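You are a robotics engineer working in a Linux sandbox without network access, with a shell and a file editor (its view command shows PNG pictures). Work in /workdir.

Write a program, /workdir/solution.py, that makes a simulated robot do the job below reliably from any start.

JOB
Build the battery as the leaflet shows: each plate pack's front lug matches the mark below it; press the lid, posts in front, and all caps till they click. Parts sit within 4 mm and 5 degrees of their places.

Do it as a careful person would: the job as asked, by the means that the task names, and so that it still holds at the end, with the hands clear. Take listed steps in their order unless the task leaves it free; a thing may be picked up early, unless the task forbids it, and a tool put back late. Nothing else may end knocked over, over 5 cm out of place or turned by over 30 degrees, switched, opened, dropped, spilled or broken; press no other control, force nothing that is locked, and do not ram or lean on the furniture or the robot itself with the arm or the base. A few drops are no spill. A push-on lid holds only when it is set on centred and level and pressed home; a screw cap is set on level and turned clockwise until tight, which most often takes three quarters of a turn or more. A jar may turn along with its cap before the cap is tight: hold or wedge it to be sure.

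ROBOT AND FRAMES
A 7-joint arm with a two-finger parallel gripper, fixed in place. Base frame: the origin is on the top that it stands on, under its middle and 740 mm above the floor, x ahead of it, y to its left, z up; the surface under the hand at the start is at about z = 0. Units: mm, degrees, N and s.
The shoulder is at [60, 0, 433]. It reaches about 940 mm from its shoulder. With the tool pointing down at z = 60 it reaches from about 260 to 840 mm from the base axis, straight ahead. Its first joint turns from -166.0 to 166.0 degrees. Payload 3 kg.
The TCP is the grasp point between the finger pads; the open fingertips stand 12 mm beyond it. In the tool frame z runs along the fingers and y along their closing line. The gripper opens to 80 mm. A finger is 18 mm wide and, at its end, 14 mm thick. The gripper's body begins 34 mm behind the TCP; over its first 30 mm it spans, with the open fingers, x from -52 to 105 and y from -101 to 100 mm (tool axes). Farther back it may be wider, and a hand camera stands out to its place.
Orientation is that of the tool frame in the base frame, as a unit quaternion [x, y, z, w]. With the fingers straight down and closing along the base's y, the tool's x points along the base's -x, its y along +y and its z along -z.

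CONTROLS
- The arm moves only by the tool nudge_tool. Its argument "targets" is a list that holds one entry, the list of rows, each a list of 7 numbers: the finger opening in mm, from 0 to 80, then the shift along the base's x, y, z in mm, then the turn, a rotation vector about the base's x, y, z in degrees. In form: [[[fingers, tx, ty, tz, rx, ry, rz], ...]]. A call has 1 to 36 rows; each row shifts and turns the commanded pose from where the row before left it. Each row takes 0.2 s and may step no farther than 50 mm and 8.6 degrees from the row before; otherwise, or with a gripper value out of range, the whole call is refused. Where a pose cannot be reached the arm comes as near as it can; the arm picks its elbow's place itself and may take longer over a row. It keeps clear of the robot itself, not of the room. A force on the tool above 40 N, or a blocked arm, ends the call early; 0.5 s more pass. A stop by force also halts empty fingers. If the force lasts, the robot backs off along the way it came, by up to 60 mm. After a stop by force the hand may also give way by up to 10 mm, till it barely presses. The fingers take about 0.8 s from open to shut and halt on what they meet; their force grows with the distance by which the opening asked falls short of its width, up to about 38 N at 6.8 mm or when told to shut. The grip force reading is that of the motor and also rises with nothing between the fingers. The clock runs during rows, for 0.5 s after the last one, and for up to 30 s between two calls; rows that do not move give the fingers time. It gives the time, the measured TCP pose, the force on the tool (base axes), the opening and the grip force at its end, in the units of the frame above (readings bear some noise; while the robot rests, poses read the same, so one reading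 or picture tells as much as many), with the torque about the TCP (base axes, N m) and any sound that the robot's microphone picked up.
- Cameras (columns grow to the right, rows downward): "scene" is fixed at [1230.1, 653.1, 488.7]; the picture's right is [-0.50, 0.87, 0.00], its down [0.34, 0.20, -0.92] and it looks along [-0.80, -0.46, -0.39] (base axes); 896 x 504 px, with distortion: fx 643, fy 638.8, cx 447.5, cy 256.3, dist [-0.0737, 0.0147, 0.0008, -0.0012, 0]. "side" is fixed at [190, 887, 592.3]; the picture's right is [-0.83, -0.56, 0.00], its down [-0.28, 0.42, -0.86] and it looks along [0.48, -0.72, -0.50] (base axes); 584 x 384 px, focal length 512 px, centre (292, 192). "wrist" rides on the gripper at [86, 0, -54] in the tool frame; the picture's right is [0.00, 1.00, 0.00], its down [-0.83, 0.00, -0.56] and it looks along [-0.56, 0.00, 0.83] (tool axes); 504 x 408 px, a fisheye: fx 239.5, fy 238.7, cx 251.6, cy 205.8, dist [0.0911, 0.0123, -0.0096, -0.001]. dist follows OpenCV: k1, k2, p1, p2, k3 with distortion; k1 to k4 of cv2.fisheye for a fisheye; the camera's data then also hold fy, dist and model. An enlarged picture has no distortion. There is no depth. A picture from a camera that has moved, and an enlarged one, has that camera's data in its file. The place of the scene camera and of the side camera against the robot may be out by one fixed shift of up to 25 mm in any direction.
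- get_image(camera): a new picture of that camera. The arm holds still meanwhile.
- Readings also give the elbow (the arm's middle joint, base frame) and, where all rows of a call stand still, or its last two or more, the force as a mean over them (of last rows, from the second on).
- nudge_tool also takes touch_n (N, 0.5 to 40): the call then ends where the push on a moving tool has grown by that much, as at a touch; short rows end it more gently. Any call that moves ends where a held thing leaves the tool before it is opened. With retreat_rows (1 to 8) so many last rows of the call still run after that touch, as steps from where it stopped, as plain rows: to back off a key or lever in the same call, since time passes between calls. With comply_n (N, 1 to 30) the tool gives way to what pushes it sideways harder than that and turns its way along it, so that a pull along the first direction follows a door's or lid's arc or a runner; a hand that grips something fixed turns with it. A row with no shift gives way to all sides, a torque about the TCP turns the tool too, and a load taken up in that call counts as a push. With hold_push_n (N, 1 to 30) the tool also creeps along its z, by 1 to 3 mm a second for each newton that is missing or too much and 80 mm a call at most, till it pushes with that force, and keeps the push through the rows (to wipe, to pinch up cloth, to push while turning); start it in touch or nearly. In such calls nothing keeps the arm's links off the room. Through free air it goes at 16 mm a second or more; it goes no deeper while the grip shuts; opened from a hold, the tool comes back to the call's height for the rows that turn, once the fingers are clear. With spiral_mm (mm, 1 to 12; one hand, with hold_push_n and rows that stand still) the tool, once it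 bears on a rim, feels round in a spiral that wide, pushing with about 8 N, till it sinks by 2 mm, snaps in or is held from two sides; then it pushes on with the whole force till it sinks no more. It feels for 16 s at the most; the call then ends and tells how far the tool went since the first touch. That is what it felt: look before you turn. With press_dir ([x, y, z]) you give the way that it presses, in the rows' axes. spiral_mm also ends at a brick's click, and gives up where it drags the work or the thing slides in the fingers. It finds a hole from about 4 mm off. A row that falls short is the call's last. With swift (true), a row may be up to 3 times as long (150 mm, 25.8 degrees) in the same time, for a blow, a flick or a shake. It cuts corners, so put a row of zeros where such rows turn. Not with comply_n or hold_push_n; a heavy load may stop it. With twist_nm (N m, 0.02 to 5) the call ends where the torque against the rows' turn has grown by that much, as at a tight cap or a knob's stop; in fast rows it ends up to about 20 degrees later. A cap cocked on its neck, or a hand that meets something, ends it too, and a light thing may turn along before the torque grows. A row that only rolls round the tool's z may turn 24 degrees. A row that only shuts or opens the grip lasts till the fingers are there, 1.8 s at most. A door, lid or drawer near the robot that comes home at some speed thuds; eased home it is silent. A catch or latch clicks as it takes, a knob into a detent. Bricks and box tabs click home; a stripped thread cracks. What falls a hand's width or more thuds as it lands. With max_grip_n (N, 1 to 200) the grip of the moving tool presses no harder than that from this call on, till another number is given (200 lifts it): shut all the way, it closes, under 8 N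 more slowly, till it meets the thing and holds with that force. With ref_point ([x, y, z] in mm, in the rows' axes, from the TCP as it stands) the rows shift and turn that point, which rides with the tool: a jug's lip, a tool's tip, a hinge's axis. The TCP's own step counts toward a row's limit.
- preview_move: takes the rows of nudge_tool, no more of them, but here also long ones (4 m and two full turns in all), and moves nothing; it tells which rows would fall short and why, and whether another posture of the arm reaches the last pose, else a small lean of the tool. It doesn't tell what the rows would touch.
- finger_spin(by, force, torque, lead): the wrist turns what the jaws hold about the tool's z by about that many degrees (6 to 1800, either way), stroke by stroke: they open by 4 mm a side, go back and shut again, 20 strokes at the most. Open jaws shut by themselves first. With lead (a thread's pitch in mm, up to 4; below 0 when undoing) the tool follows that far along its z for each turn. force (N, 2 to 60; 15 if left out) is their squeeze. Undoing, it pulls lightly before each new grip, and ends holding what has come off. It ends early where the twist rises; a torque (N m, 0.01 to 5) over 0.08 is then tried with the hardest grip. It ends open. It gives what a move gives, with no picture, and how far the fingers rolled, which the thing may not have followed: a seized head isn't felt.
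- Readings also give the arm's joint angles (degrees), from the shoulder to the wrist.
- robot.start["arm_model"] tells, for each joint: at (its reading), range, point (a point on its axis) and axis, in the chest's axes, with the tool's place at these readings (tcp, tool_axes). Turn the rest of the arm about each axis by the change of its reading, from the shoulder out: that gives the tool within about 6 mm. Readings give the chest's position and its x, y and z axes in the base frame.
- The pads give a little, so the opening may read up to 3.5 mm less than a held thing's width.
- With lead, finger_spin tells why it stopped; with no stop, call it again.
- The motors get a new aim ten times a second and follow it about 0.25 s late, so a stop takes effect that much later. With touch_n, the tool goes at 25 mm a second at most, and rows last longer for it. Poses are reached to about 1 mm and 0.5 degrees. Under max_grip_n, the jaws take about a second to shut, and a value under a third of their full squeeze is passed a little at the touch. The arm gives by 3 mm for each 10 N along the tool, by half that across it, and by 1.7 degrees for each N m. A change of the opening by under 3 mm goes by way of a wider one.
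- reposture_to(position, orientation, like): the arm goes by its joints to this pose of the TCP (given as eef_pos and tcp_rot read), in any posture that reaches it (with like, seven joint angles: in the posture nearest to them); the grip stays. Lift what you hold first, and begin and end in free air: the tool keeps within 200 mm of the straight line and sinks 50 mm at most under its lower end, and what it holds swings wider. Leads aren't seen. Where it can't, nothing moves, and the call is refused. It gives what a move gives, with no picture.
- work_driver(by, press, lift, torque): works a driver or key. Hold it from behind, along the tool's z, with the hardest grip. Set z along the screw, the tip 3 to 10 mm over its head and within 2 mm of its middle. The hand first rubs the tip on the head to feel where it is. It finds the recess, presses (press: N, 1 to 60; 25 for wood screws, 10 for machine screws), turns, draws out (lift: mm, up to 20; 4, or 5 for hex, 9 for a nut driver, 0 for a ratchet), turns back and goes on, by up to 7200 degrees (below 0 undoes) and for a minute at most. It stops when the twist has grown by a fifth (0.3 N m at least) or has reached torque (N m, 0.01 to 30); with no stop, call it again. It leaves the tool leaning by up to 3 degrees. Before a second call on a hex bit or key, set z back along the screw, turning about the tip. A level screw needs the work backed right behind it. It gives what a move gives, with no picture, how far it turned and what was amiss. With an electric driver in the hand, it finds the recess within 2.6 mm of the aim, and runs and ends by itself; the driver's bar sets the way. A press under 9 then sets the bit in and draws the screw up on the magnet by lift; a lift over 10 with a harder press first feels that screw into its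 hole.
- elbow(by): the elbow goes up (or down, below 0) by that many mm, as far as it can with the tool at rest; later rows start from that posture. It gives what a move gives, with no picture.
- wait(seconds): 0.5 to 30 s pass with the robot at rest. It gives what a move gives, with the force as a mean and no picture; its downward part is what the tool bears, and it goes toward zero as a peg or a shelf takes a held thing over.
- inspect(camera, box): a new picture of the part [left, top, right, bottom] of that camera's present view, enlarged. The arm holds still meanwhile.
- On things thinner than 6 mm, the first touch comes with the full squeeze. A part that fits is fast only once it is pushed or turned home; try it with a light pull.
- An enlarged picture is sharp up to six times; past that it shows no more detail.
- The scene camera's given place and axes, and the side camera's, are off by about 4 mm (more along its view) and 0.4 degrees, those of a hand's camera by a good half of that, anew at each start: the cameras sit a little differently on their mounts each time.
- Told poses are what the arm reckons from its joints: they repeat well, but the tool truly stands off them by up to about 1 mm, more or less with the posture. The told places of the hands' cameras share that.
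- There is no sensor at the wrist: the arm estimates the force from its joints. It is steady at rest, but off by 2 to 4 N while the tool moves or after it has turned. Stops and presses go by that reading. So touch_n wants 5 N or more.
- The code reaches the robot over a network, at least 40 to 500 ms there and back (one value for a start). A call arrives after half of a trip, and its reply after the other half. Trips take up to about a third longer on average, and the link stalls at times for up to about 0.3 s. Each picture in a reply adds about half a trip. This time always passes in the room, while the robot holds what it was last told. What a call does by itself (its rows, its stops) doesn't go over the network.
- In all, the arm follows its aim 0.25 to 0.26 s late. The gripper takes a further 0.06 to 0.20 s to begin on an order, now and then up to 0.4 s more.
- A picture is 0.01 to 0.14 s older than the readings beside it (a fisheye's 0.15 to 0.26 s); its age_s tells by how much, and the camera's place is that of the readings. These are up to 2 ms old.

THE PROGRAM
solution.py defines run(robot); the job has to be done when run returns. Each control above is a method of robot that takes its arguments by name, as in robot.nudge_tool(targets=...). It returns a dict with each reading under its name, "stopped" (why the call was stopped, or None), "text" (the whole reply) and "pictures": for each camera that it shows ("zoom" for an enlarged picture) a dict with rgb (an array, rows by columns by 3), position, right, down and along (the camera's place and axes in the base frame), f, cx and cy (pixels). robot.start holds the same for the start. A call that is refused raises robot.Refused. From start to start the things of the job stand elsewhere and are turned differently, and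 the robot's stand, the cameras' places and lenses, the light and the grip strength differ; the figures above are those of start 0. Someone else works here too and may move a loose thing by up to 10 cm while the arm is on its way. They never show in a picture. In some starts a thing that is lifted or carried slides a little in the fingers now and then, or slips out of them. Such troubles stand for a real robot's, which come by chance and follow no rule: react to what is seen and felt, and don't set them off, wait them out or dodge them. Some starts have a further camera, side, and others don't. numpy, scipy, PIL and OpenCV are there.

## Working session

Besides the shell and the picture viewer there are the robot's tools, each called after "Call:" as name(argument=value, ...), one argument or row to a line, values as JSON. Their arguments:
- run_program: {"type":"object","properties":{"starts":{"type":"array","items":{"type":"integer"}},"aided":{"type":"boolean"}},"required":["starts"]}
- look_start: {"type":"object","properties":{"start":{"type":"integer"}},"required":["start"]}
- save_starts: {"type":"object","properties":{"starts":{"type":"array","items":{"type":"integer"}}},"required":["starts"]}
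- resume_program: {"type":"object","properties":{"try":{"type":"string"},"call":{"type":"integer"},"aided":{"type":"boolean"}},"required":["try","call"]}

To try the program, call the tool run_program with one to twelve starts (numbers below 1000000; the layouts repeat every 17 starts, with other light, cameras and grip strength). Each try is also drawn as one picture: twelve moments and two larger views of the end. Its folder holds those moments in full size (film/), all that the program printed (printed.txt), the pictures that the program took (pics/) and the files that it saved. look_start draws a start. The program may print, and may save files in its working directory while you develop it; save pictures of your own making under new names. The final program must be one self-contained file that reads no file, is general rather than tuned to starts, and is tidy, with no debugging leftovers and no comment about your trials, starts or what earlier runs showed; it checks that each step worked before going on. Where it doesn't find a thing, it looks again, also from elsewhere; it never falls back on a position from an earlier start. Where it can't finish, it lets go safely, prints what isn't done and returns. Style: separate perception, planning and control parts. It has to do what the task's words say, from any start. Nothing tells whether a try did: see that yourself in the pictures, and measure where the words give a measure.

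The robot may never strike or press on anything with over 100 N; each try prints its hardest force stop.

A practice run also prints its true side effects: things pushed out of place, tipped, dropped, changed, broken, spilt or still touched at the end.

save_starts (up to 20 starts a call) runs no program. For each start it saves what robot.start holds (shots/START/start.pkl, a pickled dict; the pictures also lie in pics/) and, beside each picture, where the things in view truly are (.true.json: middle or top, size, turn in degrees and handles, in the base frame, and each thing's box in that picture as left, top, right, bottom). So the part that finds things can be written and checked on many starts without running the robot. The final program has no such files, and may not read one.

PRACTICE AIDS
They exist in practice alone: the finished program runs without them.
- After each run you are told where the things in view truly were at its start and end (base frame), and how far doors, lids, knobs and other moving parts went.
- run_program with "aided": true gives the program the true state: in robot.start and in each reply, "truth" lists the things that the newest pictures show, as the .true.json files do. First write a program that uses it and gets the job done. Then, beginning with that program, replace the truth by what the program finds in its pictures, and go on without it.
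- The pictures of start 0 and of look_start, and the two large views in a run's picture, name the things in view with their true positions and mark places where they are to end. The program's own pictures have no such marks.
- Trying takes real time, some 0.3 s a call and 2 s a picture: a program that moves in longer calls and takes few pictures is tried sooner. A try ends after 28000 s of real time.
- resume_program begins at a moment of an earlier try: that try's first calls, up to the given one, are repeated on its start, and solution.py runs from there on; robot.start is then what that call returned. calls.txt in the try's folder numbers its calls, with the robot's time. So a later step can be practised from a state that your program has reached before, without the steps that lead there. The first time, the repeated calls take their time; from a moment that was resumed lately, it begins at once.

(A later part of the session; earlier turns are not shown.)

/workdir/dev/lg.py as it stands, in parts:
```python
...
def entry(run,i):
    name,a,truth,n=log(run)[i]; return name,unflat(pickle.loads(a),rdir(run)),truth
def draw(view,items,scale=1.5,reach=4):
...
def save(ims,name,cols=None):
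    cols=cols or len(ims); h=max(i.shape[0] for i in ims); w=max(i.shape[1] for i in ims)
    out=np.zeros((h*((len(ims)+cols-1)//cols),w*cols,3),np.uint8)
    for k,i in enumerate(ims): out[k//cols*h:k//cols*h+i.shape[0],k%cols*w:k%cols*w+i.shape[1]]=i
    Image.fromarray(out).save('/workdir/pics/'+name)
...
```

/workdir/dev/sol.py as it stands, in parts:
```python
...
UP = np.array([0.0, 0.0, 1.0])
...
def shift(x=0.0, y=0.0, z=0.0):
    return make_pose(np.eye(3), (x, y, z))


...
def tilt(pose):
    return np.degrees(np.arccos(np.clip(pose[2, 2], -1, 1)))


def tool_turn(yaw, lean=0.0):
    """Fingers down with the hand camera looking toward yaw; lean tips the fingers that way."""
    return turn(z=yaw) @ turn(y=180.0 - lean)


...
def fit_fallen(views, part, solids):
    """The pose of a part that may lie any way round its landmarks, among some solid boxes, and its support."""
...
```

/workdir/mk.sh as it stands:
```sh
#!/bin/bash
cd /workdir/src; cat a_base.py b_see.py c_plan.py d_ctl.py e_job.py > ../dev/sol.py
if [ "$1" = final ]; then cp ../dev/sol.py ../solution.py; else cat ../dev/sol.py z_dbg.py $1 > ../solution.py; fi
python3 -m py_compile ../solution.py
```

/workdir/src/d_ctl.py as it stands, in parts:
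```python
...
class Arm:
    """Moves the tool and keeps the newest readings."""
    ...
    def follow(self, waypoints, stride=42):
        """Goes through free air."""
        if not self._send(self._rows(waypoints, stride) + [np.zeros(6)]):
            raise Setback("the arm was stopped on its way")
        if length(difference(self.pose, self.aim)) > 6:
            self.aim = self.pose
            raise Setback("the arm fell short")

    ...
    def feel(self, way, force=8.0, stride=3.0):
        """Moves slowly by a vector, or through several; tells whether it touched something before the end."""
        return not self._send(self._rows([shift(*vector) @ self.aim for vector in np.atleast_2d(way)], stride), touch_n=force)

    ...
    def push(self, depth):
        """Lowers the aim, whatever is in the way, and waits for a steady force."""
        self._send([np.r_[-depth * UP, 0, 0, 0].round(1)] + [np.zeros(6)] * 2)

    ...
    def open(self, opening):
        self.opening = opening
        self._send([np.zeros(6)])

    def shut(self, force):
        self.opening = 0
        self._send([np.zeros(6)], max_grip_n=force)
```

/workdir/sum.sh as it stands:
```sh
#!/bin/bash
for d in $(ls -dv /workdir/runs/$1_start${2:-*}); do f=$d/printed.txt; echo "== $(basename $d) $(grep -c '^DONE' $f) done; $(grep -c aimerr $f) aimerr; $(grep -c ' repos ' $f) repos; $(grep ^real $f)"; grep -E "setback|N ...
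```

Call:
run_program(
  starts=[26,27,29,30,31,32,33,34,35,36,37,38],
)

```text
start 26: the program ran to its end; ended at 524 s after 312 calls; force stops 0; side effects: none; picture: runs/025_start26/film.png
truly, at the start (base frame, mm): plate pack middle [835.0, 105.0, 57.0], turned 180.0 degrees; plate pack middle [785.0, 105.0, 57.0], turned 180.0 degrees; plate pack middle [735.0, 105.0, 57.0], turned 180.0 degrees; plate pack middle [385.0, 105.0, 57.0], turned 0.0 degrees; plate pack middle [335.0, 105.0, 57.0], turned 0.0 degrees; plate pack middle [285.0, 105.0, 57.0], turned 0.0 degrees; battery lid middle [810.0, 343.0, 22.0], turned -27.0 degrees; vent cap middle [335.0, 260.0, 21.0], turned 180.0 degrees; vent cap middle [295.0, 260.0, 21.0], turned 180.0 degrees; vent cap middle [255.0, 260.0, 21.0], turned 180.0 degrees; vent cap middle [335.0, 220.0, 21.0], turned 180.0 degrees; vent cap middle [295.0, 220.0, 21.0], turned 180.0 degrees; vent cap middle [255.0, 220.0, 21.0], turned 180.0 degrees; plus post cap middle [404.0, 312.0, 10.0], turned 151.0 degrees; leaflet middle [497.0, -84.0, 133.0], turned -178.0 degrees; battery case middle [560.0, 205.0, 52.0], turned 180.0 degrees
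truly, at the end (base frame, mm): plate pack middle [622.0, 205.0, 62.0], turned 180.0 degrees; plate pack middle [572.0, 205.0, 62.0], turned -180.0 degrees; plate pack middle [524.0, 205.0, 62.0], turned 180.0 degrees; plate pack middle [500.0, 206.0, 62.0], turned 0.0 degrees; plate pack middle [548.0, 205.0, 62.0], turned 0.0 degrees; plate pack middle [597.0, 205.0, 62.0], turned 0.0 degrees; battery lid middle [560.0, 205.0, 113.0], turned 180.0 degrees; vent cap middle [523.0, 205.0, 138.0], turned 165.0 degrees; vent cap middle [572.0, 204.0, 138.0], turned 165.0 degrees; vent cap middle [621.0, 204.0, 138.0], turned 149.0 degrees; vent cap middle [499.0, 205.0, 138.0], turned 164.0 degrees; vent cap middle [548.0, 205.0, 138.0], turned 165.0 degrees; vent cap middle [597.0, 204.0, 138.0], turned 165.0 degrees; plus post cap middle [618.0, 237.0, 131.0], turned -119.0 degrees; battery case middle [560.0, 205.0, 52.0], turned 180.0 degrees; leaflet middle [497.0, -84.0, 133.0], turned -178.0 degrees

start 27: the program ran to its end; ended at 602 s after 316 calls; force stops 0; side effects: none; picture: runs/025_start27/film.png
truly, at the start (base frame, mm): plate pack middle [5.0, -785.0, 57.0], turned 90.0 degrees; plate pack middle [5.0, -735.0, 57.0], turned 90.0 degrees; plate pack middle [5.0, -685.0, 57.0], turned 90.0 degrees; plate pack middle [5.0, -335.0, 57.0], turned -90.0 degrees; plate pack middle [5.0, -285.0, 57.0], turned -90.0 degrees; plate pack middle [5.0, -235.0, 57.0], turned -90.0 degrees; battery lid middle [153.0, -803.0, 22.0], turned 11.0 degrees; vent cap middle [160.0, -285.0, 21.0], turned 90.0 degrees; vent cap middle [160.0, -245.0, 21.0], turned 90.0 degrees; vent cap middle [160.0, -205.0, 21.0], turned 90.0 degrees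; vent cap middle [120.0, -285.0, 21.0], turned 90.0 degrees; vent cap middle [120.0, -245.0, 21.0], turned 90.0 degrees; vent cap middle [120.0, -205.0, 21.0], turned 90.0 degrees; plus post cap middle [241.0, -529.0, 10.0], turned 86.0 degrees; leaflet middle [-211.0, -631.0, 133.0], turned 82.0 degrees; battery case middle [105.0, -510.0, 52.0], turned 90.0 degrees
truly, at the end (base frame, mm): plate pack middle [106.0, -572.0, 62.0], turned 90.0 degrees; plate pack middle [105.0, -523.0, 62.0], turned 90.0 degrees; plate pack middle [105.0, -474.0, 62.0], turned 90.0 degrees; plate pack middle [105.0, -450.0, 62.0], turned -90.0 degrees; plate pack middle [106.0, -499.0, 62.0], turned -90.0 degrees; plate pack middle [106.0, -548.0, 62.0], turned -90.0 degrees; battery lid middle [105.0, -511.0, 111.0], turned 90.0 degrees; vent cap middle [105.0, -474.0, 136.0], turned 75.0 degrees; vent cap middle [105.0, -523.0, 136.0], turned 60.0 degrees; vent cap middle [106.0, -572.0, 136.0], turned 30.0 degrees; vent cap middle [105.0, -449.0, 136.0], turned 75.0 degrees; vent cap middle [105.0, -498.0, 136.0], turned 60.0 degrees; vent cap middle [105.0, -547.0, 136.0], turned 60.0 degrees; plus post cap middle [139.0, -568.0, 129.0], turned -119.0 degrees; battery case middle [105.0, -510.0, 52.0], turned 90.0 degrees; leaflet middle [-211.0, -631.0, 133.0], turned 82.0 degrees

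start 29: the program ran to its end; ended at 514 s after 320 calls; force stops 0; side effects: none; picture: runs/025_start29/film.png
truly, at the start (base frame, mm): plate pack middle [835.0, 105.0, 57.0], turned 180.0 degrees; plate pack middle [785.0, 105.0, 57.0], turned 180.0 degrees; plate pack middle [735.0, 105.0, 57.0], turned 180.0 degrees; plate pack middle [385.0, 105.0, 57.0], turned 0.0 degrees; plate pack middle [335.0, 105.0, 57.0], turned 0.0 degrees; plate pack middle [285.0, 105.0, 57.0], turned 0.0 degrees; battery lid middle [763.0, 325.0, 22.0], turned 85.0 degrees; vent cap middle [335.0, 260.0, 21.0], turned 180.0 degrees; vent cap middle [295.0, 260.0, 21.0], turned 180.0 degrees; vent cap middle [255.0, 260.0, 21.0], turned 180.0 degrees; vent cap middle [335.0, 220.0, 21.0], turned 180.0 degrees; vent cap middle [295.0, 220.0, 21.0], turned 180.0 degrees; vent cap middle [255.0, 220.0, 21.0], turned 180.0 degrees; plus post cap middle [508.0, 307.0, 10.0], turned -115.0 degrees
truly, at the end (base frame, mm): plate pack middle [621.0, 206.0, 62.0], turned 180.0 degrees; plate pack middle [572.0, 205.0, 62.0], turned 180.0 degrees; plate pack middle [524.0, 206.0, 62.0], turned 180.0 degrees; plate pack middle [500.0, 206.0, 62.0], turned 0.0 degrees; plate pack middle [547.0, 206.0, 62.0], turned 0.0 degrees; plate pack middle [596.0, 205.0, 62.0], turned 0.0 degrees; battery lid middle [561.0, 206.0, 111.0], turned -180.0 degrees; vent cap middle [524.0, 206.0, 136.0], turned 165.0 degrees; vent cap middle [573.0, 206.0, 136.0], turned 165.0 degrees; vent cap middle [622.0, 206.0, 136.0], turned 150.0 degrees; vent cap middle [500.0, 206.0, 136.0], turned 165.0 degrees; vent cap middle [549.0, 206.0, 136.0], turned 165.0 degrees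; vent cap middle [598.0, 206.0, 136.0], turned 165.0 degrees; plus post cap middle [619.0, 239.0, 129.0], turned 36.0 degrees; battery case middle [560.0, 205.0, 52.0], turned -180.0 degrees; leaflet middle [650.0, -150.0, 133.0], turned 178.0 degrees

start 30: the program ran to its end; ended at 1239 s after 686 calls; force stops 0; side effects: none; picture: runs/025_start30/film.png
truly, at the start (base frame, mm): plate pack middle [799.0, 382.0, 57.0], turned -135.0 degrees; plate pack middle [764.0, 346.0, 57.0], turned -135.0 degrees; plate pack middle [728.0, 311.0, 57.0], turned -135.0 degrees; plate pack middle [481.0, 64.0, 57.0], turned 45.0 degrees; plate pack middle [445.0, 28.0, 57.0], turned 45.0 degrees; plate pack middle [410.0, -7.0, 57.0], turned 45.0 degrees; battery lid middle [686.0, 564.0, 22.0], turned -127.0 degrees; vent cap middle [336.0, 138.0, 21.0], turned -135.0 degrees; vent cap middle [308.0, 110.0, 21.0], turned -135.0 degrees; vent cap middle [279.0, 81.0, 21.0], turned -135.0 degrees; vent cap middle [364.0, 110.0, 21.0], turned -135.0 degrees; vent cap middle [336.0, 81.0, 21.0], turned -135.0 degrees; vent cap middle [308.0, 53.0, 21.0], turned -135.0 degrees; plus post cap middle [413.0, 377.0, 10.0], turned 179.0 degrees; battery case middle [534.0, 258.0, 52.0], turned -135.0 degrees; leaflet middle [729.0, -33.0, 133.0], turned -133.0 degrees
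truly, at the end (base frame, mm): plate pack middle [578.0, 301.0, 62.0], turned -135.0 degrees; plate pack middle [543.0, 266.0, 62.0], turned -135.0 degrees; plate pack middle [508.0, 232.0, 62.0], turned -135.0 degrees; plate pack middle [491.0, 214.0, 62.0], turned 45.0 degrees; plate pack middle [525.0, 250.0, 62.0], turned 45.0 degrees; plate pack middle [561.0, 283.0, 62.0], turned 45.0 degrees; battery lid middle [535.0, 258.0, 111.0], turned -135.0 degrees; vent cap middle [526.0, 250.0, 136.0], turned -152.0 degrees; vent cap middle [578.0, 302.0, 136.0], turned -150.0 degrees; vent cap middle [492.0, 215.0, 136.0], turned -134.0 degrees; vent cap middle [509.0, 232.0, 136.0], turned -132.0 degrees; vent cap middle [544.0, 267.0, 136.0], turned -135.0 degrees; vent cap middle [561.0, 284.0, 136.0], turned -126.0 degrees; plus post cap middle [553.0, 323.0, 129.0], turned 90.0 degrees; battery case middle [534.0, 258.0, 52.0], turned -135.0 degrees; leaflet middle [729.0, -33.0, 133.0], turned -133.0 degrees

start 31: the program ran to its end; ended at 682 s after 356 calls; force stops 0; side effects: none; picture: runs/025_start31/film.png
truly, at the start (base frame, mm): plate pack middle [835.0, 105.0, 57.0], turned 180.0 degrees; plate pack middle [785.0, 105.0, 57.0], turned 180.0 degrees; plate pack middle [735.0, 105.0, 57.0], turned 180.0 degrees; plate pack middle [385.0, 105.0, 57.0], turned 0.0 degrees; plate pack middle [335.0, 105.0, 57.0], turned 0.0 degrees; plate pack middle [285.0, 105.0, 57.0], turned 0.0 degrees; battery lid middle [847.0, 286.0, 22.0], turned 43.0 degrees; vent cap middle [335.0, 260.0, 21.0], turned 180.0 degrees; vent cap middle [295.0, 260.0, 21.0], turned 180.0 degrees; vent cap middle [255.0, 260.0, 21.0], turned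 180.0 degrees; vent cap middle [335.0, 220.0, 21.0], turned 180.0 degrees; vent cap middle [295.0, 220.0, 21.0], turned 180.0 degrees; vent cap middle [255.0, 220.0, 21.0], turned 180.0 degrees; plus post cap middle [421.0, 182.0, 10.0], turned 158.0 degrees; leaflet middle [608.0, -120.0, 133.0], turned 174.0 degrees
truly, at the end (base frame, mm): plate pack middle [621.0, 205.0, 62.0], turned -180.0 degrees; plate pack middle [573.0, 206.0, 62.0], turned -180.0 degrees; plate pack middle [524.0, 205.0, 62.0], turned 180.0 degrees; plate pack middle [500.0, 205.0, 62.0], turned 0.0 degrees; plate pack middle [549.0, 205.0, 62.0], turned 0.0 degrees; plate pack middle [597.0, 205.0, 62.0], turned 0.0 degrees; battery lid middle [561.0, 206.0, 113.0], turned 180.0 degrees; vent cap middle [524.0, 206.0, 138.0], turned 165.0 degrees; vent cap middle [573.0, 206.0, 138.0], turned 165.0 degrees; vent cap middle [622.0, 206.0, 138.0], turned 122.0 degrees; vent cap middle [499.0, 206.0, 138.0], turned 165.0 degrees; vent cap middle [548.0, 206.0, 138.0], turned 165.0 degrees; vent cap middle [597.0, 206.0, 138.0], turned -154.0 degrees; plus post cap middle [619.0, 239.0, 131.0], turned -142.0 degrees; battery case middle [560.0, 205.0, 52.0], turned -180.0 degrees; leaflet middle [608.0, -120.0, 133.0], turned 174.0 degrees

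start 32: the program ran to its end; ended at 609 s after 374 calls; force stops 0; side effects: none; picture: runs/025_start32/film.png
truly, at the start (base frame, mm): plate pack middle [215.0, 345.0, 57.0], turned 0.0 degrees; plate pack middle [265.0, 345.0, 57.0], turned 0.0 degrees; plate pack middle [315.0, 345.0, 57.0], turned 0.0 degrees; plate pack middle [665.0, 345.0, 57.0], turned 180.0 degrees; plate pack middle [715.0, 345.0, 57.0], turned 180.0 degrees; plate pack middle [765.0, 345.0, 57.0], turned 180.0 degrees; battery lid middle [375.0, 102.0, 22.0], turned 8.0 degrees; vent cap middle [715.0, 190.0, 21.0], turned 0.0 degrees; vent cap middle [755.0, 190.0, 21.0], turned 0.0 degrees; vent cap middle [795.0, 190.0, 21.0], turned 0.0 degrees; vent cap middle [715.0, 230.0, 21.0], turned 0.0 degrees; vent cap middle [755.0, 230.0, 21.0], turned 0.0 degrees; vent cap middle [795.0, 230.0, 21.0], turned 0.0 degrees; plus post cap middle [535.0, 81.0, 10.0], turned 20.0 degrees
truly, at the end (base frame, mm): plate pack middle [527.0, 245.0, 62.0], turned 0.0 degrees; plate pack middle [479.0, 245.0, 62.0], turned 0.0 degrees; plate pack middle [430.0, 245.0, 62.0], turned 0.0 degrees; plate pack middle [454.0, 245.0, 62.0], turned 180.0 degrees; plate pack middle [502.0, 245.0, 62.0], turned 180.0 degrees; plate pack middle [552.0, 245.0, 62.0], turned -180.0 degrees; battery lid middle [491.0, 245.0, 111.0], turned 0.0 degrees; vent cap middle [454.0, 245.0, 136.0], turned 15.0 degrees; vent cap middle [503.0, 245.0, 136.0], turned 17.0 degrees; vent cap middle [552.0, 245.0, 136.0], turned 16.0 degrees; vent cap middle [430.0, 245.0, 136.0], turned 15.0 degrees; vent cap middle [479.0, 245.0, 136.0], turned 15.0 degrees; vent cap middle [528.0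, 245.0, 136.0], turned 16.0 degrees; plus post cap middle [433.0, 212.0, 129.0], turned -44.0 degrees; battery case middle [491.0, 245.0, 52.0], turned 0.0 degrees; leaflet middle [499.0, 554.0, 133.0], turned -10.0 degrees

start 33: the program ran to its end; ended at 586 s after 306 calls; force stops 0; side effects: none; picture: runs/025_start33/film.png
truly, at the start (base frame, mm): plate pack middle [215.0, 345.0, 57.0], turned 0.0 degrees; plate pack middle [265.0, 345.0, 57.0], turned 0.0 degrees; plate pack middle [315.0, 345.0, 57.0], turned 0.0 degrees; plate pack middle [665.0, 345.0, 57.0], turned 180.0 degrees; plate pack middle [715.0, 345.0, 57.0], turned 180.0 degrees; plate pack middle [765.0, 345.0, 57.0], turned 180.0 degrees; battery lid middle [395.0, 82.0, 22.0], turned 100.0 degrees; vent cap middle [715.0, 190.0, 21.0], turned 0.0 degrees; vent cap middle [755.0, 190.0, 21.0], turned 0.0 degrees; vent cap middle [795.0, 190.0, 21.0], turned 0.0 degrees; vent cap middle [715.0, 230.0, 21.0], turned 0.0 degrees; vent cap middle [755.0, 230.0, 21.0], turned 0.0 degrees; vent cap middle [795.0, 230.0, 21.0], turned 0.0 degrees; plus post cap middle [579.0, 123.0, 10.0], turned -3.0 degrees; leaflet middle [541.0, 574.0, 133.0], turned -2.0 degrees; battery case middle [490.0, 245.0, 52.0], turned 0.0 degrees
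truly, at the end (base frame, mm): plate pack middle [527.0, 245.0, 62.0], turned 0.0 degrees; plate pack middle [479.0, 245.0, 62.0], turned 0.0 degrees; plate pack middle [430.0, 245.0, 62.0], turned 0.0 degrees; plate pack middle [454.0, 245.0, 62.0], turned -180.0 degrees; plate pack middle [503.0, 245.0, 62.0], turned -180.0 degrees; plate pack middle [552.0, 245.0, 62.0], turned 180.0 degrees; battery lid middle [491.0, 245.0, 111.0], turned 0.0 degrees; vent cap middle [454.0, 245.0, 136.0], turned 15.0 degrees; vent cap middle [503.0, 245.0, 136.0], turned 16.0 degrees; vent cap middle [552.0, 245.0, 136.0], turned 15.0 degrees; vent cap middle [430.0, 245.0, 136.0], turned 16.0 degrees; vent cap middle [479.0, 245.0, 136.0], turned 15.0 degrees; vent cap middle [528.0, 245.0, 136.0], turned 15.0 degrees; plus post cap middle [433.0, 212.0, 129.0], turned 118.0 degrees; battery case middle [491.0, 245.0, 52.0], turned 0.0 degrees

start 34: the program ran to its end; ended at 528 s after 316 calls; force stops 0; side effects: none; picture: runs/025_start34/film.png
truly, at the start (base frame, mm): plate pack middle [835.0, 105.0, 57.0], turned 180.0 degrees; plate pack middle [785.0, 105.0, 57.0], turned 180.0 degrees; plate pack middle [735.0, 105.0, 57.0], turned 180.0 degrees; plate pack middle [385.0, 105.0, 57.0], turned 0.0 degrees; plate pack middle [335.0, 105.0, 57.0], turned 0.0 degrees; plate pack middle [285.0, 105.0, 57.0], turned 0.0 degrees; battery lid middle [665.0, 380.0, 22.0], turned 87.0 degrees; vent cap middle [335.0, 260.0, 21.0], turned 180.0 degrees; vent cap middle [295.0, 260.0, 21.0], turned 180.0 degrees; vent cap middle [255.0, 260.0, 21.0], turned 180.0 degrees; vent cap middle [335.0, 220.0, 21.0], turned 180.0 degrees; vent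 cap middle [295.0, 220.0, 21.0], turned 180.0 degrees; vent cap middle [255.0, 220.0, 21.0], turned 180.0 degrees; plus post cap middle [493.0, 359.0, 10.0], turned 172.0 degrees; battery case middle [560.0, 205.0, 52.0], turned 180.0 degrees; leaflet middle [471.0, -106.0, 133.0], turned 167.0 degrees
truly, at the end (base frame, mm): plate pack middle [621.0, 205.0, 62.0], turned -180.0 degrees; plate pack middle [572.0, 205.0, 62.0], turned -180.0 degrees; plate pack middle [524.0, 206.0, 62.0], turned -180.0 degrees; plate pack middle [500.0, 206.0, 62.0], turned 0.0 degrees; plate pack middle [548.0, 205.0, 62.0], turned 0.0 degrees; plate pack middle [597.0, 206.0, 62.0], turned 0.0 degrees; battery lid middle [561.0, 206.0, 111.0], turned -180.0 degrees; vent cap middle [524.0, 206.0, 136.0], turned 165.0 degrees; vent cap middle [573.0, 206.0, 136.0], turned 165.0 degrees; vent cap middle [622.0, 206.0, 136.0], turned 150.0 degrees; vent cap middle [500.0, 206.0, 136.0], turned 165.0 degrees; vent cap middle [549.0, 206.0, 136.0], turned 165.0 degrees; vent cap middle [598.0, 206.0, 136.0], turned 165.0 degrees; plus post cap middle [619.0, 239.0, 129.0], turned -159.0 degrees; battery case middle [560.0, 205.0, 52.0], turned 180.0 degrees; leaflet middle [471.0, -106.0, 133.0], turned 167.0 degrees

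start 35: the program ran to its end; ended at 469 s after 310 calls; force stops 0; side effects: none; picture: runs/025_start35/film.png
truly, at the start (base frame, mm): plate pack middle [835.0, 105.0, 57.0], turned 180.0 degrees; plate pack middle [785.0, 105.0, 57.0], turned 180.0 degrees; plate pack middle [735.0, 105.0, 57.0], turned 180.0 degrees; plate pack middle [385.0, 105.0, 57.0], turned 0.0 degrees; plate pack middle [335.0, 105.0, 57.0], turned 0.0 degrees; plate pack middle [285.0, 105.0, 57.0], turned 0.0 degrees; battery lid middle [781.0, 306.0, 22.0], turned 149.0 degrees; vent cap middle [335.0, 260.0, 21.0], turned 180.0 degrees; vent cap middle [295.0, 260.0, 21.0], turned 180.0 degrees; vent cap middle [255.0, 260.0, 21.0], turned 180.0 degrees; vent cap middle [335.0, 220.0, 21.0], turned 180.0 degrees; vent cap middle [295.0, 220.0, 21.0], turned 180.0 degrees; vent cap middle [255.0, 220.0, 21.0], turned 180.0 degrees; plus post cap middle [417.0, 209.0, 10.0], turned -171.0 degrees; leaflet middle [661.0, -141.0, 133.0], turned -174.0 degrees; battery case middle [560.0, 205.0, 52.0], turned 180.0 degrees
truly, at the end (base frame, mm): plate pack middle [621.0, 205.0, 62.0], turned -180.0 degrees; plate pack middle [573.0, 205.0, 62.0], turned -180.0 degrees; plate pack middle [525.0, 205.0, 62.0], turned -180.0 degrees; plate pack middle [499.0, 205.0, 62.0], turned 0.0 degrees; plate pack middle [548.0, 205.0, 62.0], turned 0.0 degrees; plate pack middle [597.0, 205.0, 62.0], turned 0.0 degrees; battery lid middle [561.0, 206.0, 111.0], turned 180.0 degrees; vent cap middle [524.0, 206.0, 136.0], turned 165.0 degrees; vent cap middle [573.0, 206.0, 136.0], turned 165.0 degrees; vent cap middle [622.0, 206.0, 136.0], turned 150.0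 degrees; vent cap middle [499.0, 206.0, 136.0], turned 165.0 degrees; vent cap middle [548.0, 206.0, 136.0], turned 165.0 degrees; vent cap middle [597.0, 206.0, 136.0], turned 165.0 degrees; plus post cap middle [619.0, 239.0, 129.0], turned -80.0 degrees; battery case middle [560.0, 205.0, 52.0], turned -180.0 degrees; leaflet middle [661.0, -141.0, 133.0], turned -174.0 degrees

start 36: the program ran to its end; ended at 835 s after 464 calls; force stops 0; side effects: none; picture: runs/025_start36/film.png
truly, at the start (base frame, mm): plate pack middle [835.0, 105.0, 57.0], turned 180.0 degrees; plate pack middle [785.0, 105.0, 57.0], turned 180.0 degrees; plate pack middle [735.0, 105.0, 57.0], turned 180.0 degrees; plate pack middle [385.0, 105.0, 57.0], turned 0.0 degrees; plate pack middle [335.0, 105.0, 57.0], turned 0.0 degrees; plate pack middle [285.0, 105.0, 57.0], turned 0.0 degrees; battery lid middle [746.0, 340.0, 22.0], turned -92.0 degrees; vent cap middle [335.0, 260.0, 21.0], turned 180.0 degrees; vent cap middle [295.0, 260.0, 21.0], turned 180.0 degrees; vent cap middle [255.0, 260.0, 21.0], turned 180.0 degrees; vent cap middle [335.0, 220.0, 21.0], turned 180.0 degrees; vent cap middle [295.0, 220.0, 21.0], turned 180.0 degrees; vent cap middle [255.0, 220.0, 21.0], turned 180.0 degrees; plus post cap middle [540.0, 377.0, 10.0], turned -26.0 degrees; battery case middle [560.0, 205.0, 52.0], turned 180.0 degrees
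truly, at the end (base frame, mm): plate pack middle [621.0, 206.0, 62.0], turned -180.0 degrees; plate pack middle [573.0, 206.0, 62.0], turned -180.0 degrees; plate pack middle [524.0, 206.0, 62.0], turned 180.0 degrees; plate pack middle [500.0, 206.0, 62.0], turned 0.0 degrees; plate pack middle [548.0, 206.0, 62.0], turned 0.0 degrees; plate pack middle [597.0, 206.0, 62.0], turned 0.0 degrees; battery lid middle [561.0, 206.0, 111.0], turned 180.0 degrees; vent cap middle [524.0, 206.0, 136.0], turned 165.0 degrees; vent cap middle [573.0, 206.0, 136.0], turned 165.0 degrees; vent cap middle [598.0, 206.0, 136.0], turned 150.0 degrees; vent cap middle [500.0, 206.0, 136.0], turned 165.0 degrees; vent cap middle [549.0, 206.0, 136.0], turned 171.0 degrees; vent cap middle [622.0, 206.0, 136.0], turned -18.0 degrees; plus post cap middle [619.0, 239.0, 129.0], turned 132.0 degrees; battery case middle [560.0, 205.0, 52.0], turned 180.0 degrees; leaflet middle [599.0, -145.0, 133.0], turned 176.0 degrees

start 37: the program ran to its end; ended at 608 s after 319 calls; force stops 0; side effects: none; picture: runs/025_start37/film.png
truly, at the start (base frame, mm): plate pack middle [835.0, 105.0, 57.0], turned 180.0 degrees; plate pack middle [785.0, 105.0, 57.0], turned 180.0 degrees; plate pack middle [735.0, 105.0, 57.0], turned 180.0 degrees; plate pack middle [385.0, 105.0, 57.0], turned 0.0 degrees; plate pack middle [335.0, 105.0, 57.0], turned 0.0 degrees; plate pack middle [285.0, 105.0, 57.0], turned 0.0 degrees; battery lid middle [788.0, 374.0, 22.0], turned 76.0 degrees; vent cap middle [335.0, 260.0, 21.0], turned 180.0 degrees; vent cap middle [295.0, 260.0, 21.0], turned 180.0 degrees; vent cap middle [255.0, 260.0, 21.0], turned 180.0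 degrees; vent cap middle [335.0, 220.0, 21.0], turned 180.0 degrees; vent cap middle [295.0, 220.0, 21.0], turned 180.0 degrees; vent cap middle [255.0, 220.0, 21.0], turned 180.0 degrees; plus post cap middle [482.0, 341.0, 10.0], turned 147.0 degrees; battery case middle [560.0, 205.0, 52.0], turned 180.0 degrees; leaflet middle [647.0, -148.0, 133.0], turned 178.0 degrees
truly, at the end (base frame, mm): plate pack middle [622.0, 206.0, 62.0], turned 180.0 degrees; plate pack middle [573.0, 206.0, 62.0], turned 180.0 degrees; plate pack middle [524.0, 205.0, 62.0], turned 180.0 degrees; plate pack middle [500.0, 205.0, 62.0], turned 0.0 degrees; plate pack middle [549.0, 205.0, 62.0], turned 0.0 degrees; plate pack middle [598.0, 205.0, 62.0], turned 0.0 degrees; battery lid middle [561.0, 206.0, 113.0], turned -180.0 degrees; vent cap middle [524.0, 205.0, 138.0], turned 165.0 degrees; vent cap middle [573.0, 206.0, 138.0], turned 165.0 degrees; vent cap middle [622.0, 206.0, 138.0], turned 151.0 degrees; vent cap middle [499.0, 205.0, 138.0], turned 165.0 degrees; vent cap middle [548.0, 206.0, 138.0], turned 165.0 degrees; vent cap middle [597.0, 206.0, 138.0], turned 166.0 degrees; plus post cap middle [619.0, 239.0, 131.0], turned -63.0 degrees; battery case middle [560.0, 205.0, 52.0], turned -180.0 degrees; leaflet middle [647.0, -148.0, 133.0], turned 178.0 degrees

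start 38: the program ran to its end; ended at 544 s after 317 calls; force stops 0; side effects: none; picture: runs/025_start38/film.png
truly, at the start (base frame, mm): plate pack middle [835.0, 105.0, 57.0], turned 180.0 degrees; plate pack middle [785.0, 105.0, 57.0], turned 180.0 degrees; plate pack middle [735.0, 105.0, 57.0], turned 180.0 degrees; plate pack middle [385.0, 105.0, 57.0], turned 0.0 degrees; plate pack middle [335.0, 105.0, 57.0], turned 0.0 degrees; plate pack middle [285.0, 105.0, 57.0], turned 0.0 degrees; battery lid middle [781.0, 274.0, 22.0], turned -53.0 degrees; vent cap middle [335.0, 260.0, 21.0], turned 180.0 degrees; vent cap middle [295.0, 260.0, 21.0], turned 180.0 degrees; vent cap middle [255.0, 260.0, 21.0], turned 180.0 degrees; vent cap middle [335.0, 220.0, 21.0], turned 180.0 degrees; vent cap middle [295.0, 220.0, 21.0], turned 180.0 degrees; vent cap middle [255.0, 220.0, 21.0], turned 180.0 degrees; plus post cap middle [442.0, 333.0, 10.0], turned 105.0 degrees; leaflet middle [571.0, -99.0, 133.0], turned 175.0 degrees; battery case middle [560.0, 205.0, 52.0], turned 180.0 degrees
truly, at the end (base frame, mm): plate pack middle [622.0, 206.0, 62.0], turned 180.0 degrees; plate pack middle [573.0, 205.0, 62.0], turned 180.0 degrees; plate pack middle [524.0, 205.0, 62.0], turned 180.0 degrees; plate pack middle [500.0, 205.0, 62.0], turned 0.0 degrees; plate pack middle [548.0, 205.0, 62.0], turned 0.0 degrees; plate pack middle [597.0, 205.0, 62.0], turned 0.0 degrees; battery lid middle [561.0, 206.0, 111.0], turned -180.0 degrees; vent cap middle [524.0, 206.0, 136.0], turned 165.0 degrees; vent cap middle [573.0, 206.0, 136.0], turned 165.0 degrees; vent cap middle [622.0, 206.0, 136.0], turned 150.0 degrees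; vent cap middle [500.0, 206.0, 136.0], turned 165.0 degrees; vent cap middle [549.0, 206.0, 136.0], turned 165.0 degrees; vent cap middle [598.0, 206.0, 136.0], turned 165.0 degrees; plus post cap middle [619.0, 239.0, 129.0], turned 105.0 degrees; battery case middle [560.0, 205.0, 52.0], turned -180.0 degrees; leaflet middle [571.0, -99.0, 133.0], turned 175.0 degrees
```

```bash
cd /workdir && W=170 H=25 X=ROUGH ./sum.sh 025
```

```text
== 025_start26 14 done; 6 aimerr; 3 repos; real 463 cpu 32
== 025_start27 14 done; 0 aimerr; 10 repos; real 498 cpu 31
== 025_start29 14 done; 0 aimerr; 11 repos; real 463 cpu 26
== 025_start30 14 done; 0 aimerr; 62 repos; real 913 cpu 125
fit_fallen[9] @33 (2.2s) support 0.34 vent cap mid [308.2 108.4 20.2] yaw 0.0 tilt 0.0
fit_fallen[10] @39 (2.0s) support 0.76 vent cap mid [279.1 80. 22.9] yaw 0.0 tilt 0.0
fit_fallen[12] @60 (1.8s) support 0.50 vent cap mid [307.5 108.7 31.7] yaw 148.1 tilt 180.0
fit_fallen[14] @82 (2.6s) support 0.48 vent cap mid [308.1 108.7 23. ] yaw -157.6 tilt 2.9
 #91 t168.1 n7 [728.2, 311.4, 135.3] F[-0.9, 2.0, -1.1] g0.0/17.4 stopped in row 7: the held thing left the tool; 
setback: the plate pack slipped out
fit_fallen[19] @115 (13.2s) support 0.70 plate pack mid [728.1 312.1 58.1] yaw -134.8 tilt 2.6
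fit_fallen[20] @123 (2.5s) support 0.33 vent cap mid [308. 108.9 15.7] yaw 0.0 tilt 0.0
fit_fallen[22] @144 (2.9s) support 0.48 vent cap mid [307.6 108.7 31.9] yaw 170.8 tilt 180.0
fit_fallen[24] @166 (2.9s) support 0.50 vent cap mid [307.6 108.4 32. ] yaw -124.4 tilt 176.8
CHOSE[25] (0s) plate pack at [-176. 100. 58.] tilt 3 to -10 w45.8 p[ 0. 0. 92.] cost 0 take [735. 105. 20. 0. -3.] seat [504. 110. 18. 0. -0.]
 #398 t726.8 n18 [356.1, 69.9, 192.0] F[2.3, -1.1, 0.1] g0.0/16.1 stopped in row 7: the held thing left the tool; 
setback: the arm was stopped on its way
fit_fallen[91] @421 (2.0s) support 0.12 vent cap mid [515.4 249.8 162.7] yaw -172.8 tilt 180.0
fit_fallen[92] @430 (1.8s) support 0.54 vent cap mid [307.7 108.8 23.7] yaw 0.0 tilt 0.0
fit_fallen[93] @439 (2.0s) support 0.59 vent cap mid [319.2 54. 33.2] yaw -6.2 tilt 3.3
fit_fallen[95] @460 (2.0s) support 0.51 vent cap mid [307.6 108.5 24. ] yaw 0.0 tilt 0.0
fit_fallen[96] @467 (2.1s) support 0.13 vent cap mid [516.1 250.1 162. ] yaw 173.2 tilt 180.0
fit_fallen[98] @491 (2.3s) support 0.49 vent cap mid [307.6 108.6 32.1] yaw 177.3 tilt 180.0
CHOSE[99] (0s) vent cap at [295. -10. 33.] tilt 3 to 128 w14.9 p[ 0. 0. 19.5] cost 0 take [266. 46. -3. 1. 3.] seat [574. 148. -14. -0. -0.]
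setback: no vent cap is in sight and within reach
fit_fallen[105] @531 (2.8s) support 0.27 vent cap mid [525.9 248. 152.8] yaw -133.6 tilt 23.1
fit_fallen[106] @540 (2.0s) support 0.42 vent cap mid [308.3 107.7 25.4] yaw 124.4 tilt 156.7
fit_fallen[107] @547 (2.2s) support 0.12 vent cap mid [521.8 251.1 148.2] yaw 0.0 tilt 0.0
fit_fallen[109] @565 (1.9s) support 0.14 vent cap mid [522.1 249.2 147.3] yaw 0.0 tilt 0.0
== 025_start31 14 done; 3 aimerr; 13 repos; real 545 cpu 37
 #258 t489.4 n19 [434.9, 233.6, 191.7] F[0.3, -1.6, -0.7] g0.0/31.4 stopped in row 13: the held thing left the tool; 
setback: the arm was stopped on its way
fit_fallen[75] @281 (2.9s) support 0.99 vent cap mid [329.5 254.9 25.7] yaw 78.7 tilt 89.8
CHOSE[76] (5s) vent cap at [230. -50. 26.] tilt 90 to -101 w14.9 p[ 0. 0. 23.] cost 40 take [383. 34. 34. -29. 43.] seat [580. 150. 130. 29. 24.]
== 025_start32 14 done; 0 aimerr; 14 repos; real 542 cpu 48
setback: the plus post cap is not where it was
fit_fallen[90] @313 (1.0s) support 0.89 plus post cap mid [484.6 76.7 8.7] yaw 177.9 tilt 180.0
CHOSE[91] (8s) plus post cap at [ -5. -168. 9.] tilt 180 to -2 w18.9 p[0. 0. 8.] cost 98 take [434. 19. -12. 10. 44.] REST 90 [485. 19. 91. 22. 0.]
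fit_fallen[95] @342 (1.5s) support 0.83 plus post cap mid [540.4 66.7 10. ] yaw 98.4 tilt 90.3
CHOSE[96] (6s) plus post cap at [ 51. -178. 10.] tilt 90 to -81 w18.9 p[ 0. 0. 16.] cost 44 take [485. 16. -88. 38. 1.] seat [428. 139. 91. 52. 1.]
== 025_start33 14 done; 0 aimerr; 5 repos; real 504 cpu 25
== 025_start34 14 done; 0 aimerr; 8 repos; real 478 cpu 27
== 025_start35 14 done; 0 aimerr; 2 repos; real 448 cpu 26
== 025_start36 14 done; 2 aimerr; 17 repos; real 656 cpu 59
 #257 t442.4 n19 [532.0, 208.8, 192.0] F[-0.3, 0.6, 0.7] g0.0/31.7 stopped in row 16: the held thing left the tool; 
setback: the arm was stopped on its way
fit_fallen[77] @279 (2.0s) support 0.96 vent cap mid [413. 168.3 7.5] yaw 84.4 tilt 89.8
NOPLAN[78] (1s) vent cap at [148. 36. 8.] tilt 90 to -96
NOPLAN[84] (0s) vent cap at [148. 36. 8.] tilt 90 to -96
CHOSE[85] (0s) vent cap at [148. 36. 8.] tilt 90 to -96 ROUGH w20 p[ 0. 1.55 13.3 ] cost 39 take [391. 16. 214. 9. -13.] REST 90 [515. 16. 0. -0. 16.]
fit_fallen[88] @327 (2.0s) support 0.93 vent cap mid [412.4 378. 7.5] yaw 69.4 tilt 91.8
CHOSE[89] (4s) vent cap at [ 147. -174. 8.] tilt 92 to 69 w14.9 p[ 0. 0. 19.5] cost 54 take [509. 15. 203. 4. -9.] REST 90 [523. 15. 0. -0. 8.]
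fit_fallen[93] @354 (1.8s) support 0.86 vent cap mid [410.8 379. 7.9] yaw -132.4 tilt 90.6
CHOSE[94] (4s) vent cap at [ 149. -175. 8.] tilt 91 to -133 w14.9 p[ 0. 0. 23.] cost 44 take [529. 16. 0. -0. 46.] seat [603. 149. 131. 34. 29.]
 #365 t650.1 n36 [439.2, 376.2, 185.6] F[0.9, -0.6, 0.7] g0.0/31.6 stopped in row 9: the held thing left the tool; 
setback: the arm was stopped on its way
fit_fallen[98] @388 (1.5s) support 0.88 vent cap mid [578.8 563.3 8.1] yaw -132.8 tilt 89.9
CHOSE[99] (4s) vent cap at [ -20. -359. 8.] tilt 90 to 47 w14.9 p[ 0. 0. 23.] cost 44 take [753. 17. 180. -0. -45.] seat [603. 149. 131. 34. 29.]
setback: the plus post cap is not where it was
fit_fallen[114] @439 (1.3s) support 0.84 plus post cap mid [501.5 305.1 10.1] yaw 80.5 tilt 0.8
CHOSE[115] (0s) plus post cap at [ 59. -101. 10.] tilt 1 to -100 w18.9 p[ 0. 0. 13.] cost 4 take [537. 19. -89. -8. 0.] seat [607. 138. 67. 7. -3.]
== 025_start37 14 done; 3 aimerr; 9 repos; real 502 cpu 27
== 025_start38 14 done; 0 aimerr; 4 repos; real 497 cpu 26
```

```bash
cd /workdir && for s in 26 37; do awk '/CHOSE.*lid/{f=1} f{print} /DONE lid/{exit}' runs/025_start$s/printed.txt | sed -E 's/ q\[[^]]*\] e\[[^]]*\]//; s/ nudge//; s/  +/ /g' | cut -c1-150 | tail -17; done; cd dev; cat > t7.py <<'E'
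from lg import *
ims=[]
for run,i in (((25,30),9),((25,30),12),((25,32),90),((25,32),95)):
    n,(views,part,solids),t=entry(run,i)
    pose,s=fit_fallen(views,part,solids); print(s,tilt(pose),part.landmark)
    for v in views:
        im=draw(v,[(part.kind.shape,pose)],1); ims.append(cv2.resize(im,(400,int(400*im.shape[0]/im.shape[1])))[:400])
save(ims,'v1.png',3)
E
python3 t7.py
```

```text
 #148 t256.8 n7 [772.0, 362.6, 76.2] F[1.4, 1.8, -3.3] g28.1/36.1 
 #149 t263.2 n29 [648.5, 205.2, 172.6] F[0.0, 3.4, -1.6] g28.1/35.8 
fit_held[48] @150 (1.3s) support 0.82 slide [-0.35 0.44 -0.85 -0.19 -0.1 0.22] lid mid [605.9 205.5 150.3] yaw -179.9 tilt 0.1
fit_fixture[49] @150 (0.0s) support 0.00 moved [0. 0. 0.]
 #151 t266.4 n5 [603.0, 204.9, 172.5] F[2.1, 2.6, -0.9] g28.1/35.6 
 #152 t268.0 n5 [603.1, 204.6, 144.1] F[-0.4, 3.5, 0.3] g28.1/36.2 
 #153 t269.8 n5 [603.3, 204.8, 135.8] F[-1.9, -0.5, 0.0] g28.1/35.6 stopped in row 5: TOUCH 
 #154 t272.4 n10 [603.6, 204.7, 135.5] F[-4.4, -0.8, 3.6] g28.1/35.6 
 #155 t273.7 n3 [602.9, 204.5, 135.8] F[0.3, -0.4, -1.0] g28.1/36.0 
 #156 t275.2 n1 [602.8, 204.6, 134.9] F[0.1, 0.8, -0.8] g38.0/0.1 
 #157 t277.1 n6 [602.8, 205.0, 160.6] F[-0.9, -0.5, -1.8] g38.0/0.1 
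 #158 t279.3 n8 [560.5, 205.1, 177.2] F[-0.6, -0.9, -2.1] g38.0/0.1 
 #159 t280.6 n1 [560.5, 205.1, 177.1] F[-0.3, -0.9, -1.9] g0.0/28.3 
 #160 t282.0 n4 [560.2, 205.4, 154.7] F[-0.2, -0.6, -0.6] g0.0/27.9 
 #161 t283.7 n4 [559.8, 205.7, 146.4] F[-0.5, 0.6, -1.3] g0.0/28.4 stopped in row 4: TOUCH {'heard': 'snap'}
 #162 t285.3 n5 [559.9, 205.4, 171.3] F[0.2, -0.9, -1.4] g0.0/28.1 
DONE lid
fit_resting[47] @150 (0.4s) views 2 support 0.75 lid mid [786.6 373.9 21.5] yaw 75.9 tilt 0.0
 #151 t293.8 n4 [776.9, 334.1, 58.8] F[-0.3, -0.7, 0.1] g38.1/0.0 
 #152 t295.9 n6 [776.6, 334.4, 42.9] F[0.3, 0.3, 1.0] g38.1/0.0 
 #153 t297.1 n1 [776.7, 334.5, 43.0] F[-0.3, 1.3, 1.4] g28.0/40.7 
 #154 t299.4 n7 [776.8, 334.5, 74.7] F[0.0, 0.0, -1.8] g28.0/40.7 
 #155 t304.5 n21 [554.4, 205.4, 170.6] F[2.0, -0.8, -2.9] g28.0/41.2 
 #156 t306.4 repos n0 [555.2, 205.2, 171.1] F[0.2, -2.3, -2.3] g28.0/41.2 
fit_held[48] @157 (0.0s) support 0.88 slide [-0.45 0.2 -0.27 0.35 -0.35 0.1 ] lid mid [514. 205.4 150.2] yaw 179.6 tilt 0.5
fit_fixture[49] @157 (0.0s) support 0.87 moved [ 0.55 -0.54 0.11]
 #158 t308.9 n5 [601.0, 205.3, 170.8] F[-0.4, -0.3, -1.5] g28.0/41.1 
 #159 t310.7 n5 [600.8, 205.0, 142.9] F[0.2, -1.2, -1.9] g28.0/41.0 
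 #160 t312.7 n5 [601.4, 205.4, 134.4] F[-0.3, 2.9, 0.6] g28.0/41.4 stopped in row 5: TOUCH 
 #161 t315.6 n10 [601.4, 205.2, 134.3] F[-0.4, 0.9, 3.8] g28.0/41.2 
 #162 t317.0 n3 [601.4, 205.2, 134.5] F[-1.2, 0.5, 1.4] g28.0/41.1 
 #163 t318.3 n1 [600.8, 205.0, 134.6] F[-0.7, -0.4, 0.8] g37.8/0.2 {'heard': 'snap'}
 #164 t320.1 n5 [601.1, 205.4, 159.3] F[0.5, 2.1, -0.3] g37.8/0.1 
DONE lid
0.33962264150943394 0.0 [309.93 105.37  13.29]
0.5031446540880503 180.0 [307.4  107.1   26.87]
0.890625 180.0 [484.02  75.43  12.2 ]
0.8324324324324325 90.26528811026984 [539.8   69.39   9.4 ]
```

View /workdir/pics/v1.png

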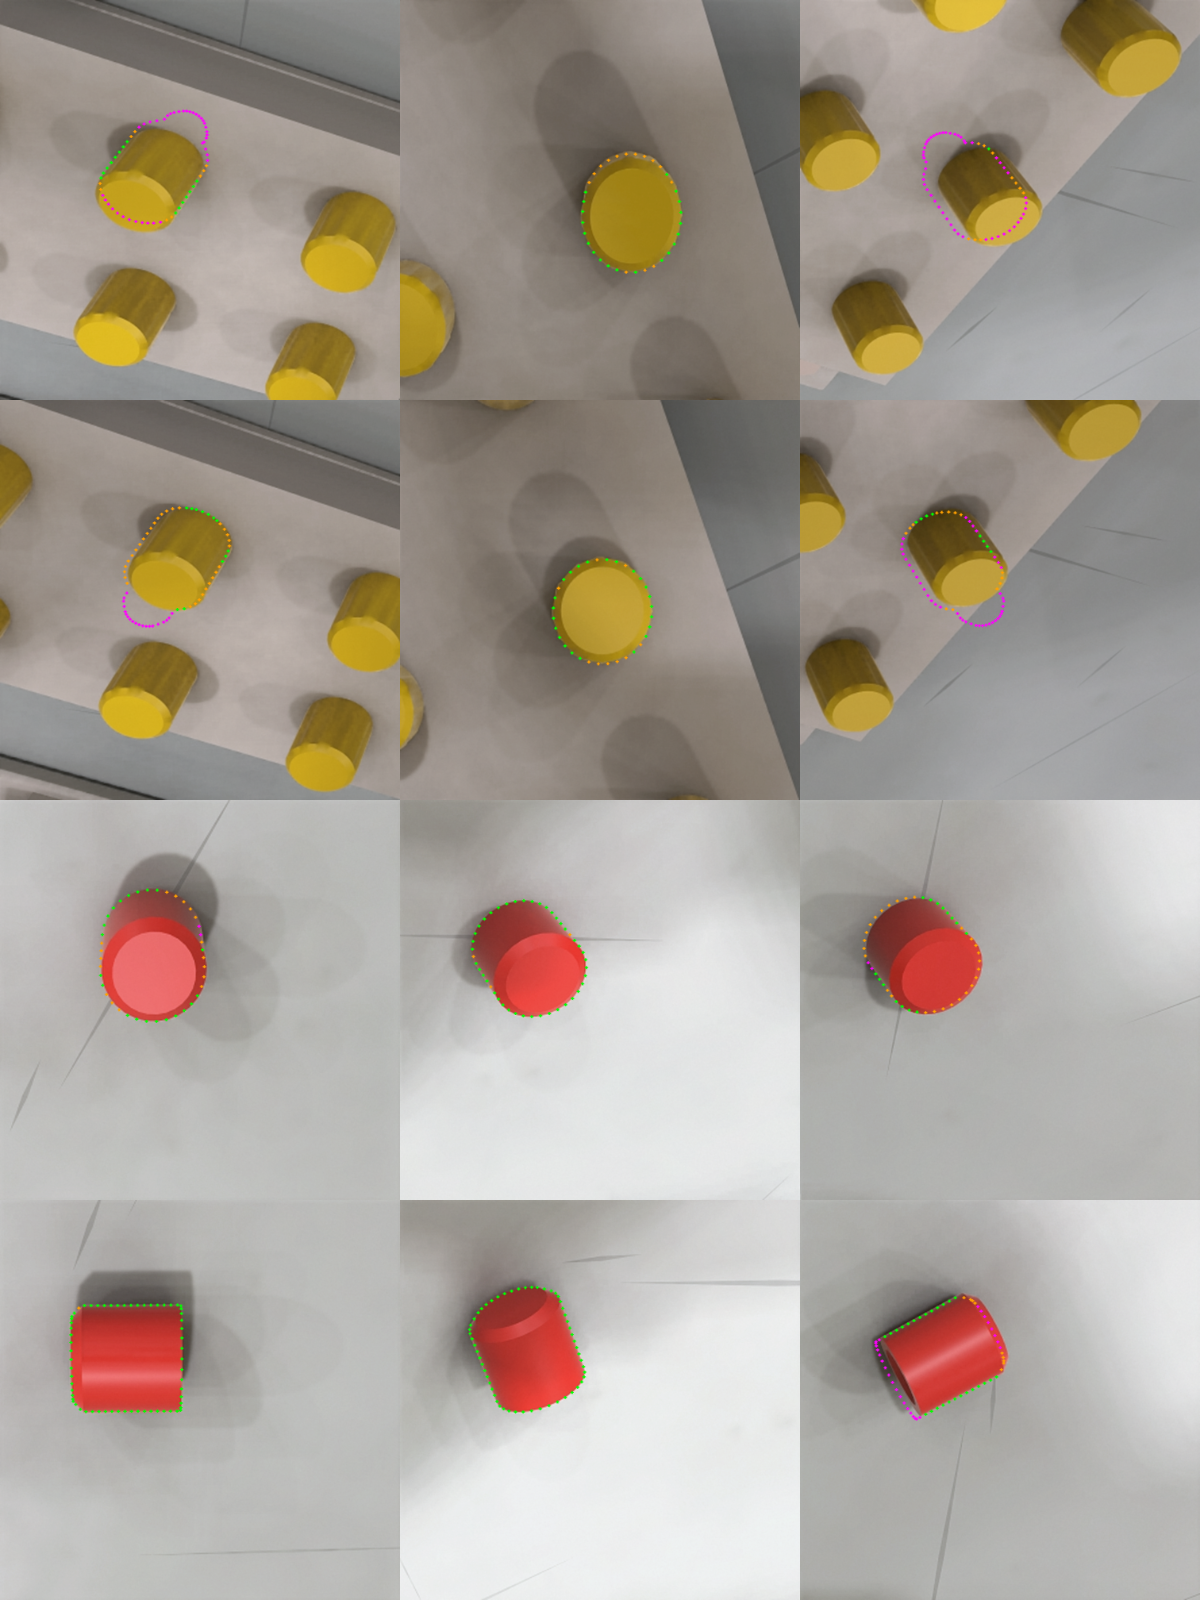

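```bash
cd /workdir && cat src/x1.py | head -12; sed -n 163,167p runs/025_start37/calls.txt; cat > src/x1.py <<'E'

def _run(robot):
    arm = Arm(robot); arm.opening = 38
    def lid():
        t = robot.get_image(camera="scene")["truth"]; print([(x["name"], x["centre"], x["tilt"]) for x in t if "lid" in x["name"] or "case" in x["name"]])
    lid()
    T = shift(560.5, 205.5, 170) @ tool_turn(180)
    arm.follow([T]); arm.open(1); arm.feel(-30 * UP)
    for _ in range(12):
        if arm.force[2] > 28: break
        arm.push(2)
    lid()
    arm.follow([T], stride=5); lid()
    arm.open(40); arm.follow([shift(z=-36) @ T], stride=5); arm.shut(200)
    for _ in range(8): arm.push(-2)
    lid()
E
./mk.sh x1.py
```

```text
def _run(robot):
    job = Job(robot); arm = job.arm
    arm.open(30)
    def probe(name, yaw, x, d, zs, way):
        job.fly(shift(x, 248.5 + d, 70) @ tool_turn(yaw), 200)
        for z in zs:
            T = shift(x, 248.5 + d, z) @ tool_turn(yaw)
            arm.follow([T], 15)
            t = arm.feel(np.array(way, float), 6, stride=2)
            print("EXT", name, "depth", 96 - z, t, "d", round(arm.pose[1, 3] - 248.5, 1), "beside", round(abs(arm.pose[0, 3] - 560) - 75.2, 1))
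            arm.follow([T], 15)
163 318.3 s nudge_tool
164 320.1 s nudge_tool
165 329.8 s nudge_tool
166 331.7 s reposture_to
167 333.6 s nudge_tool
```

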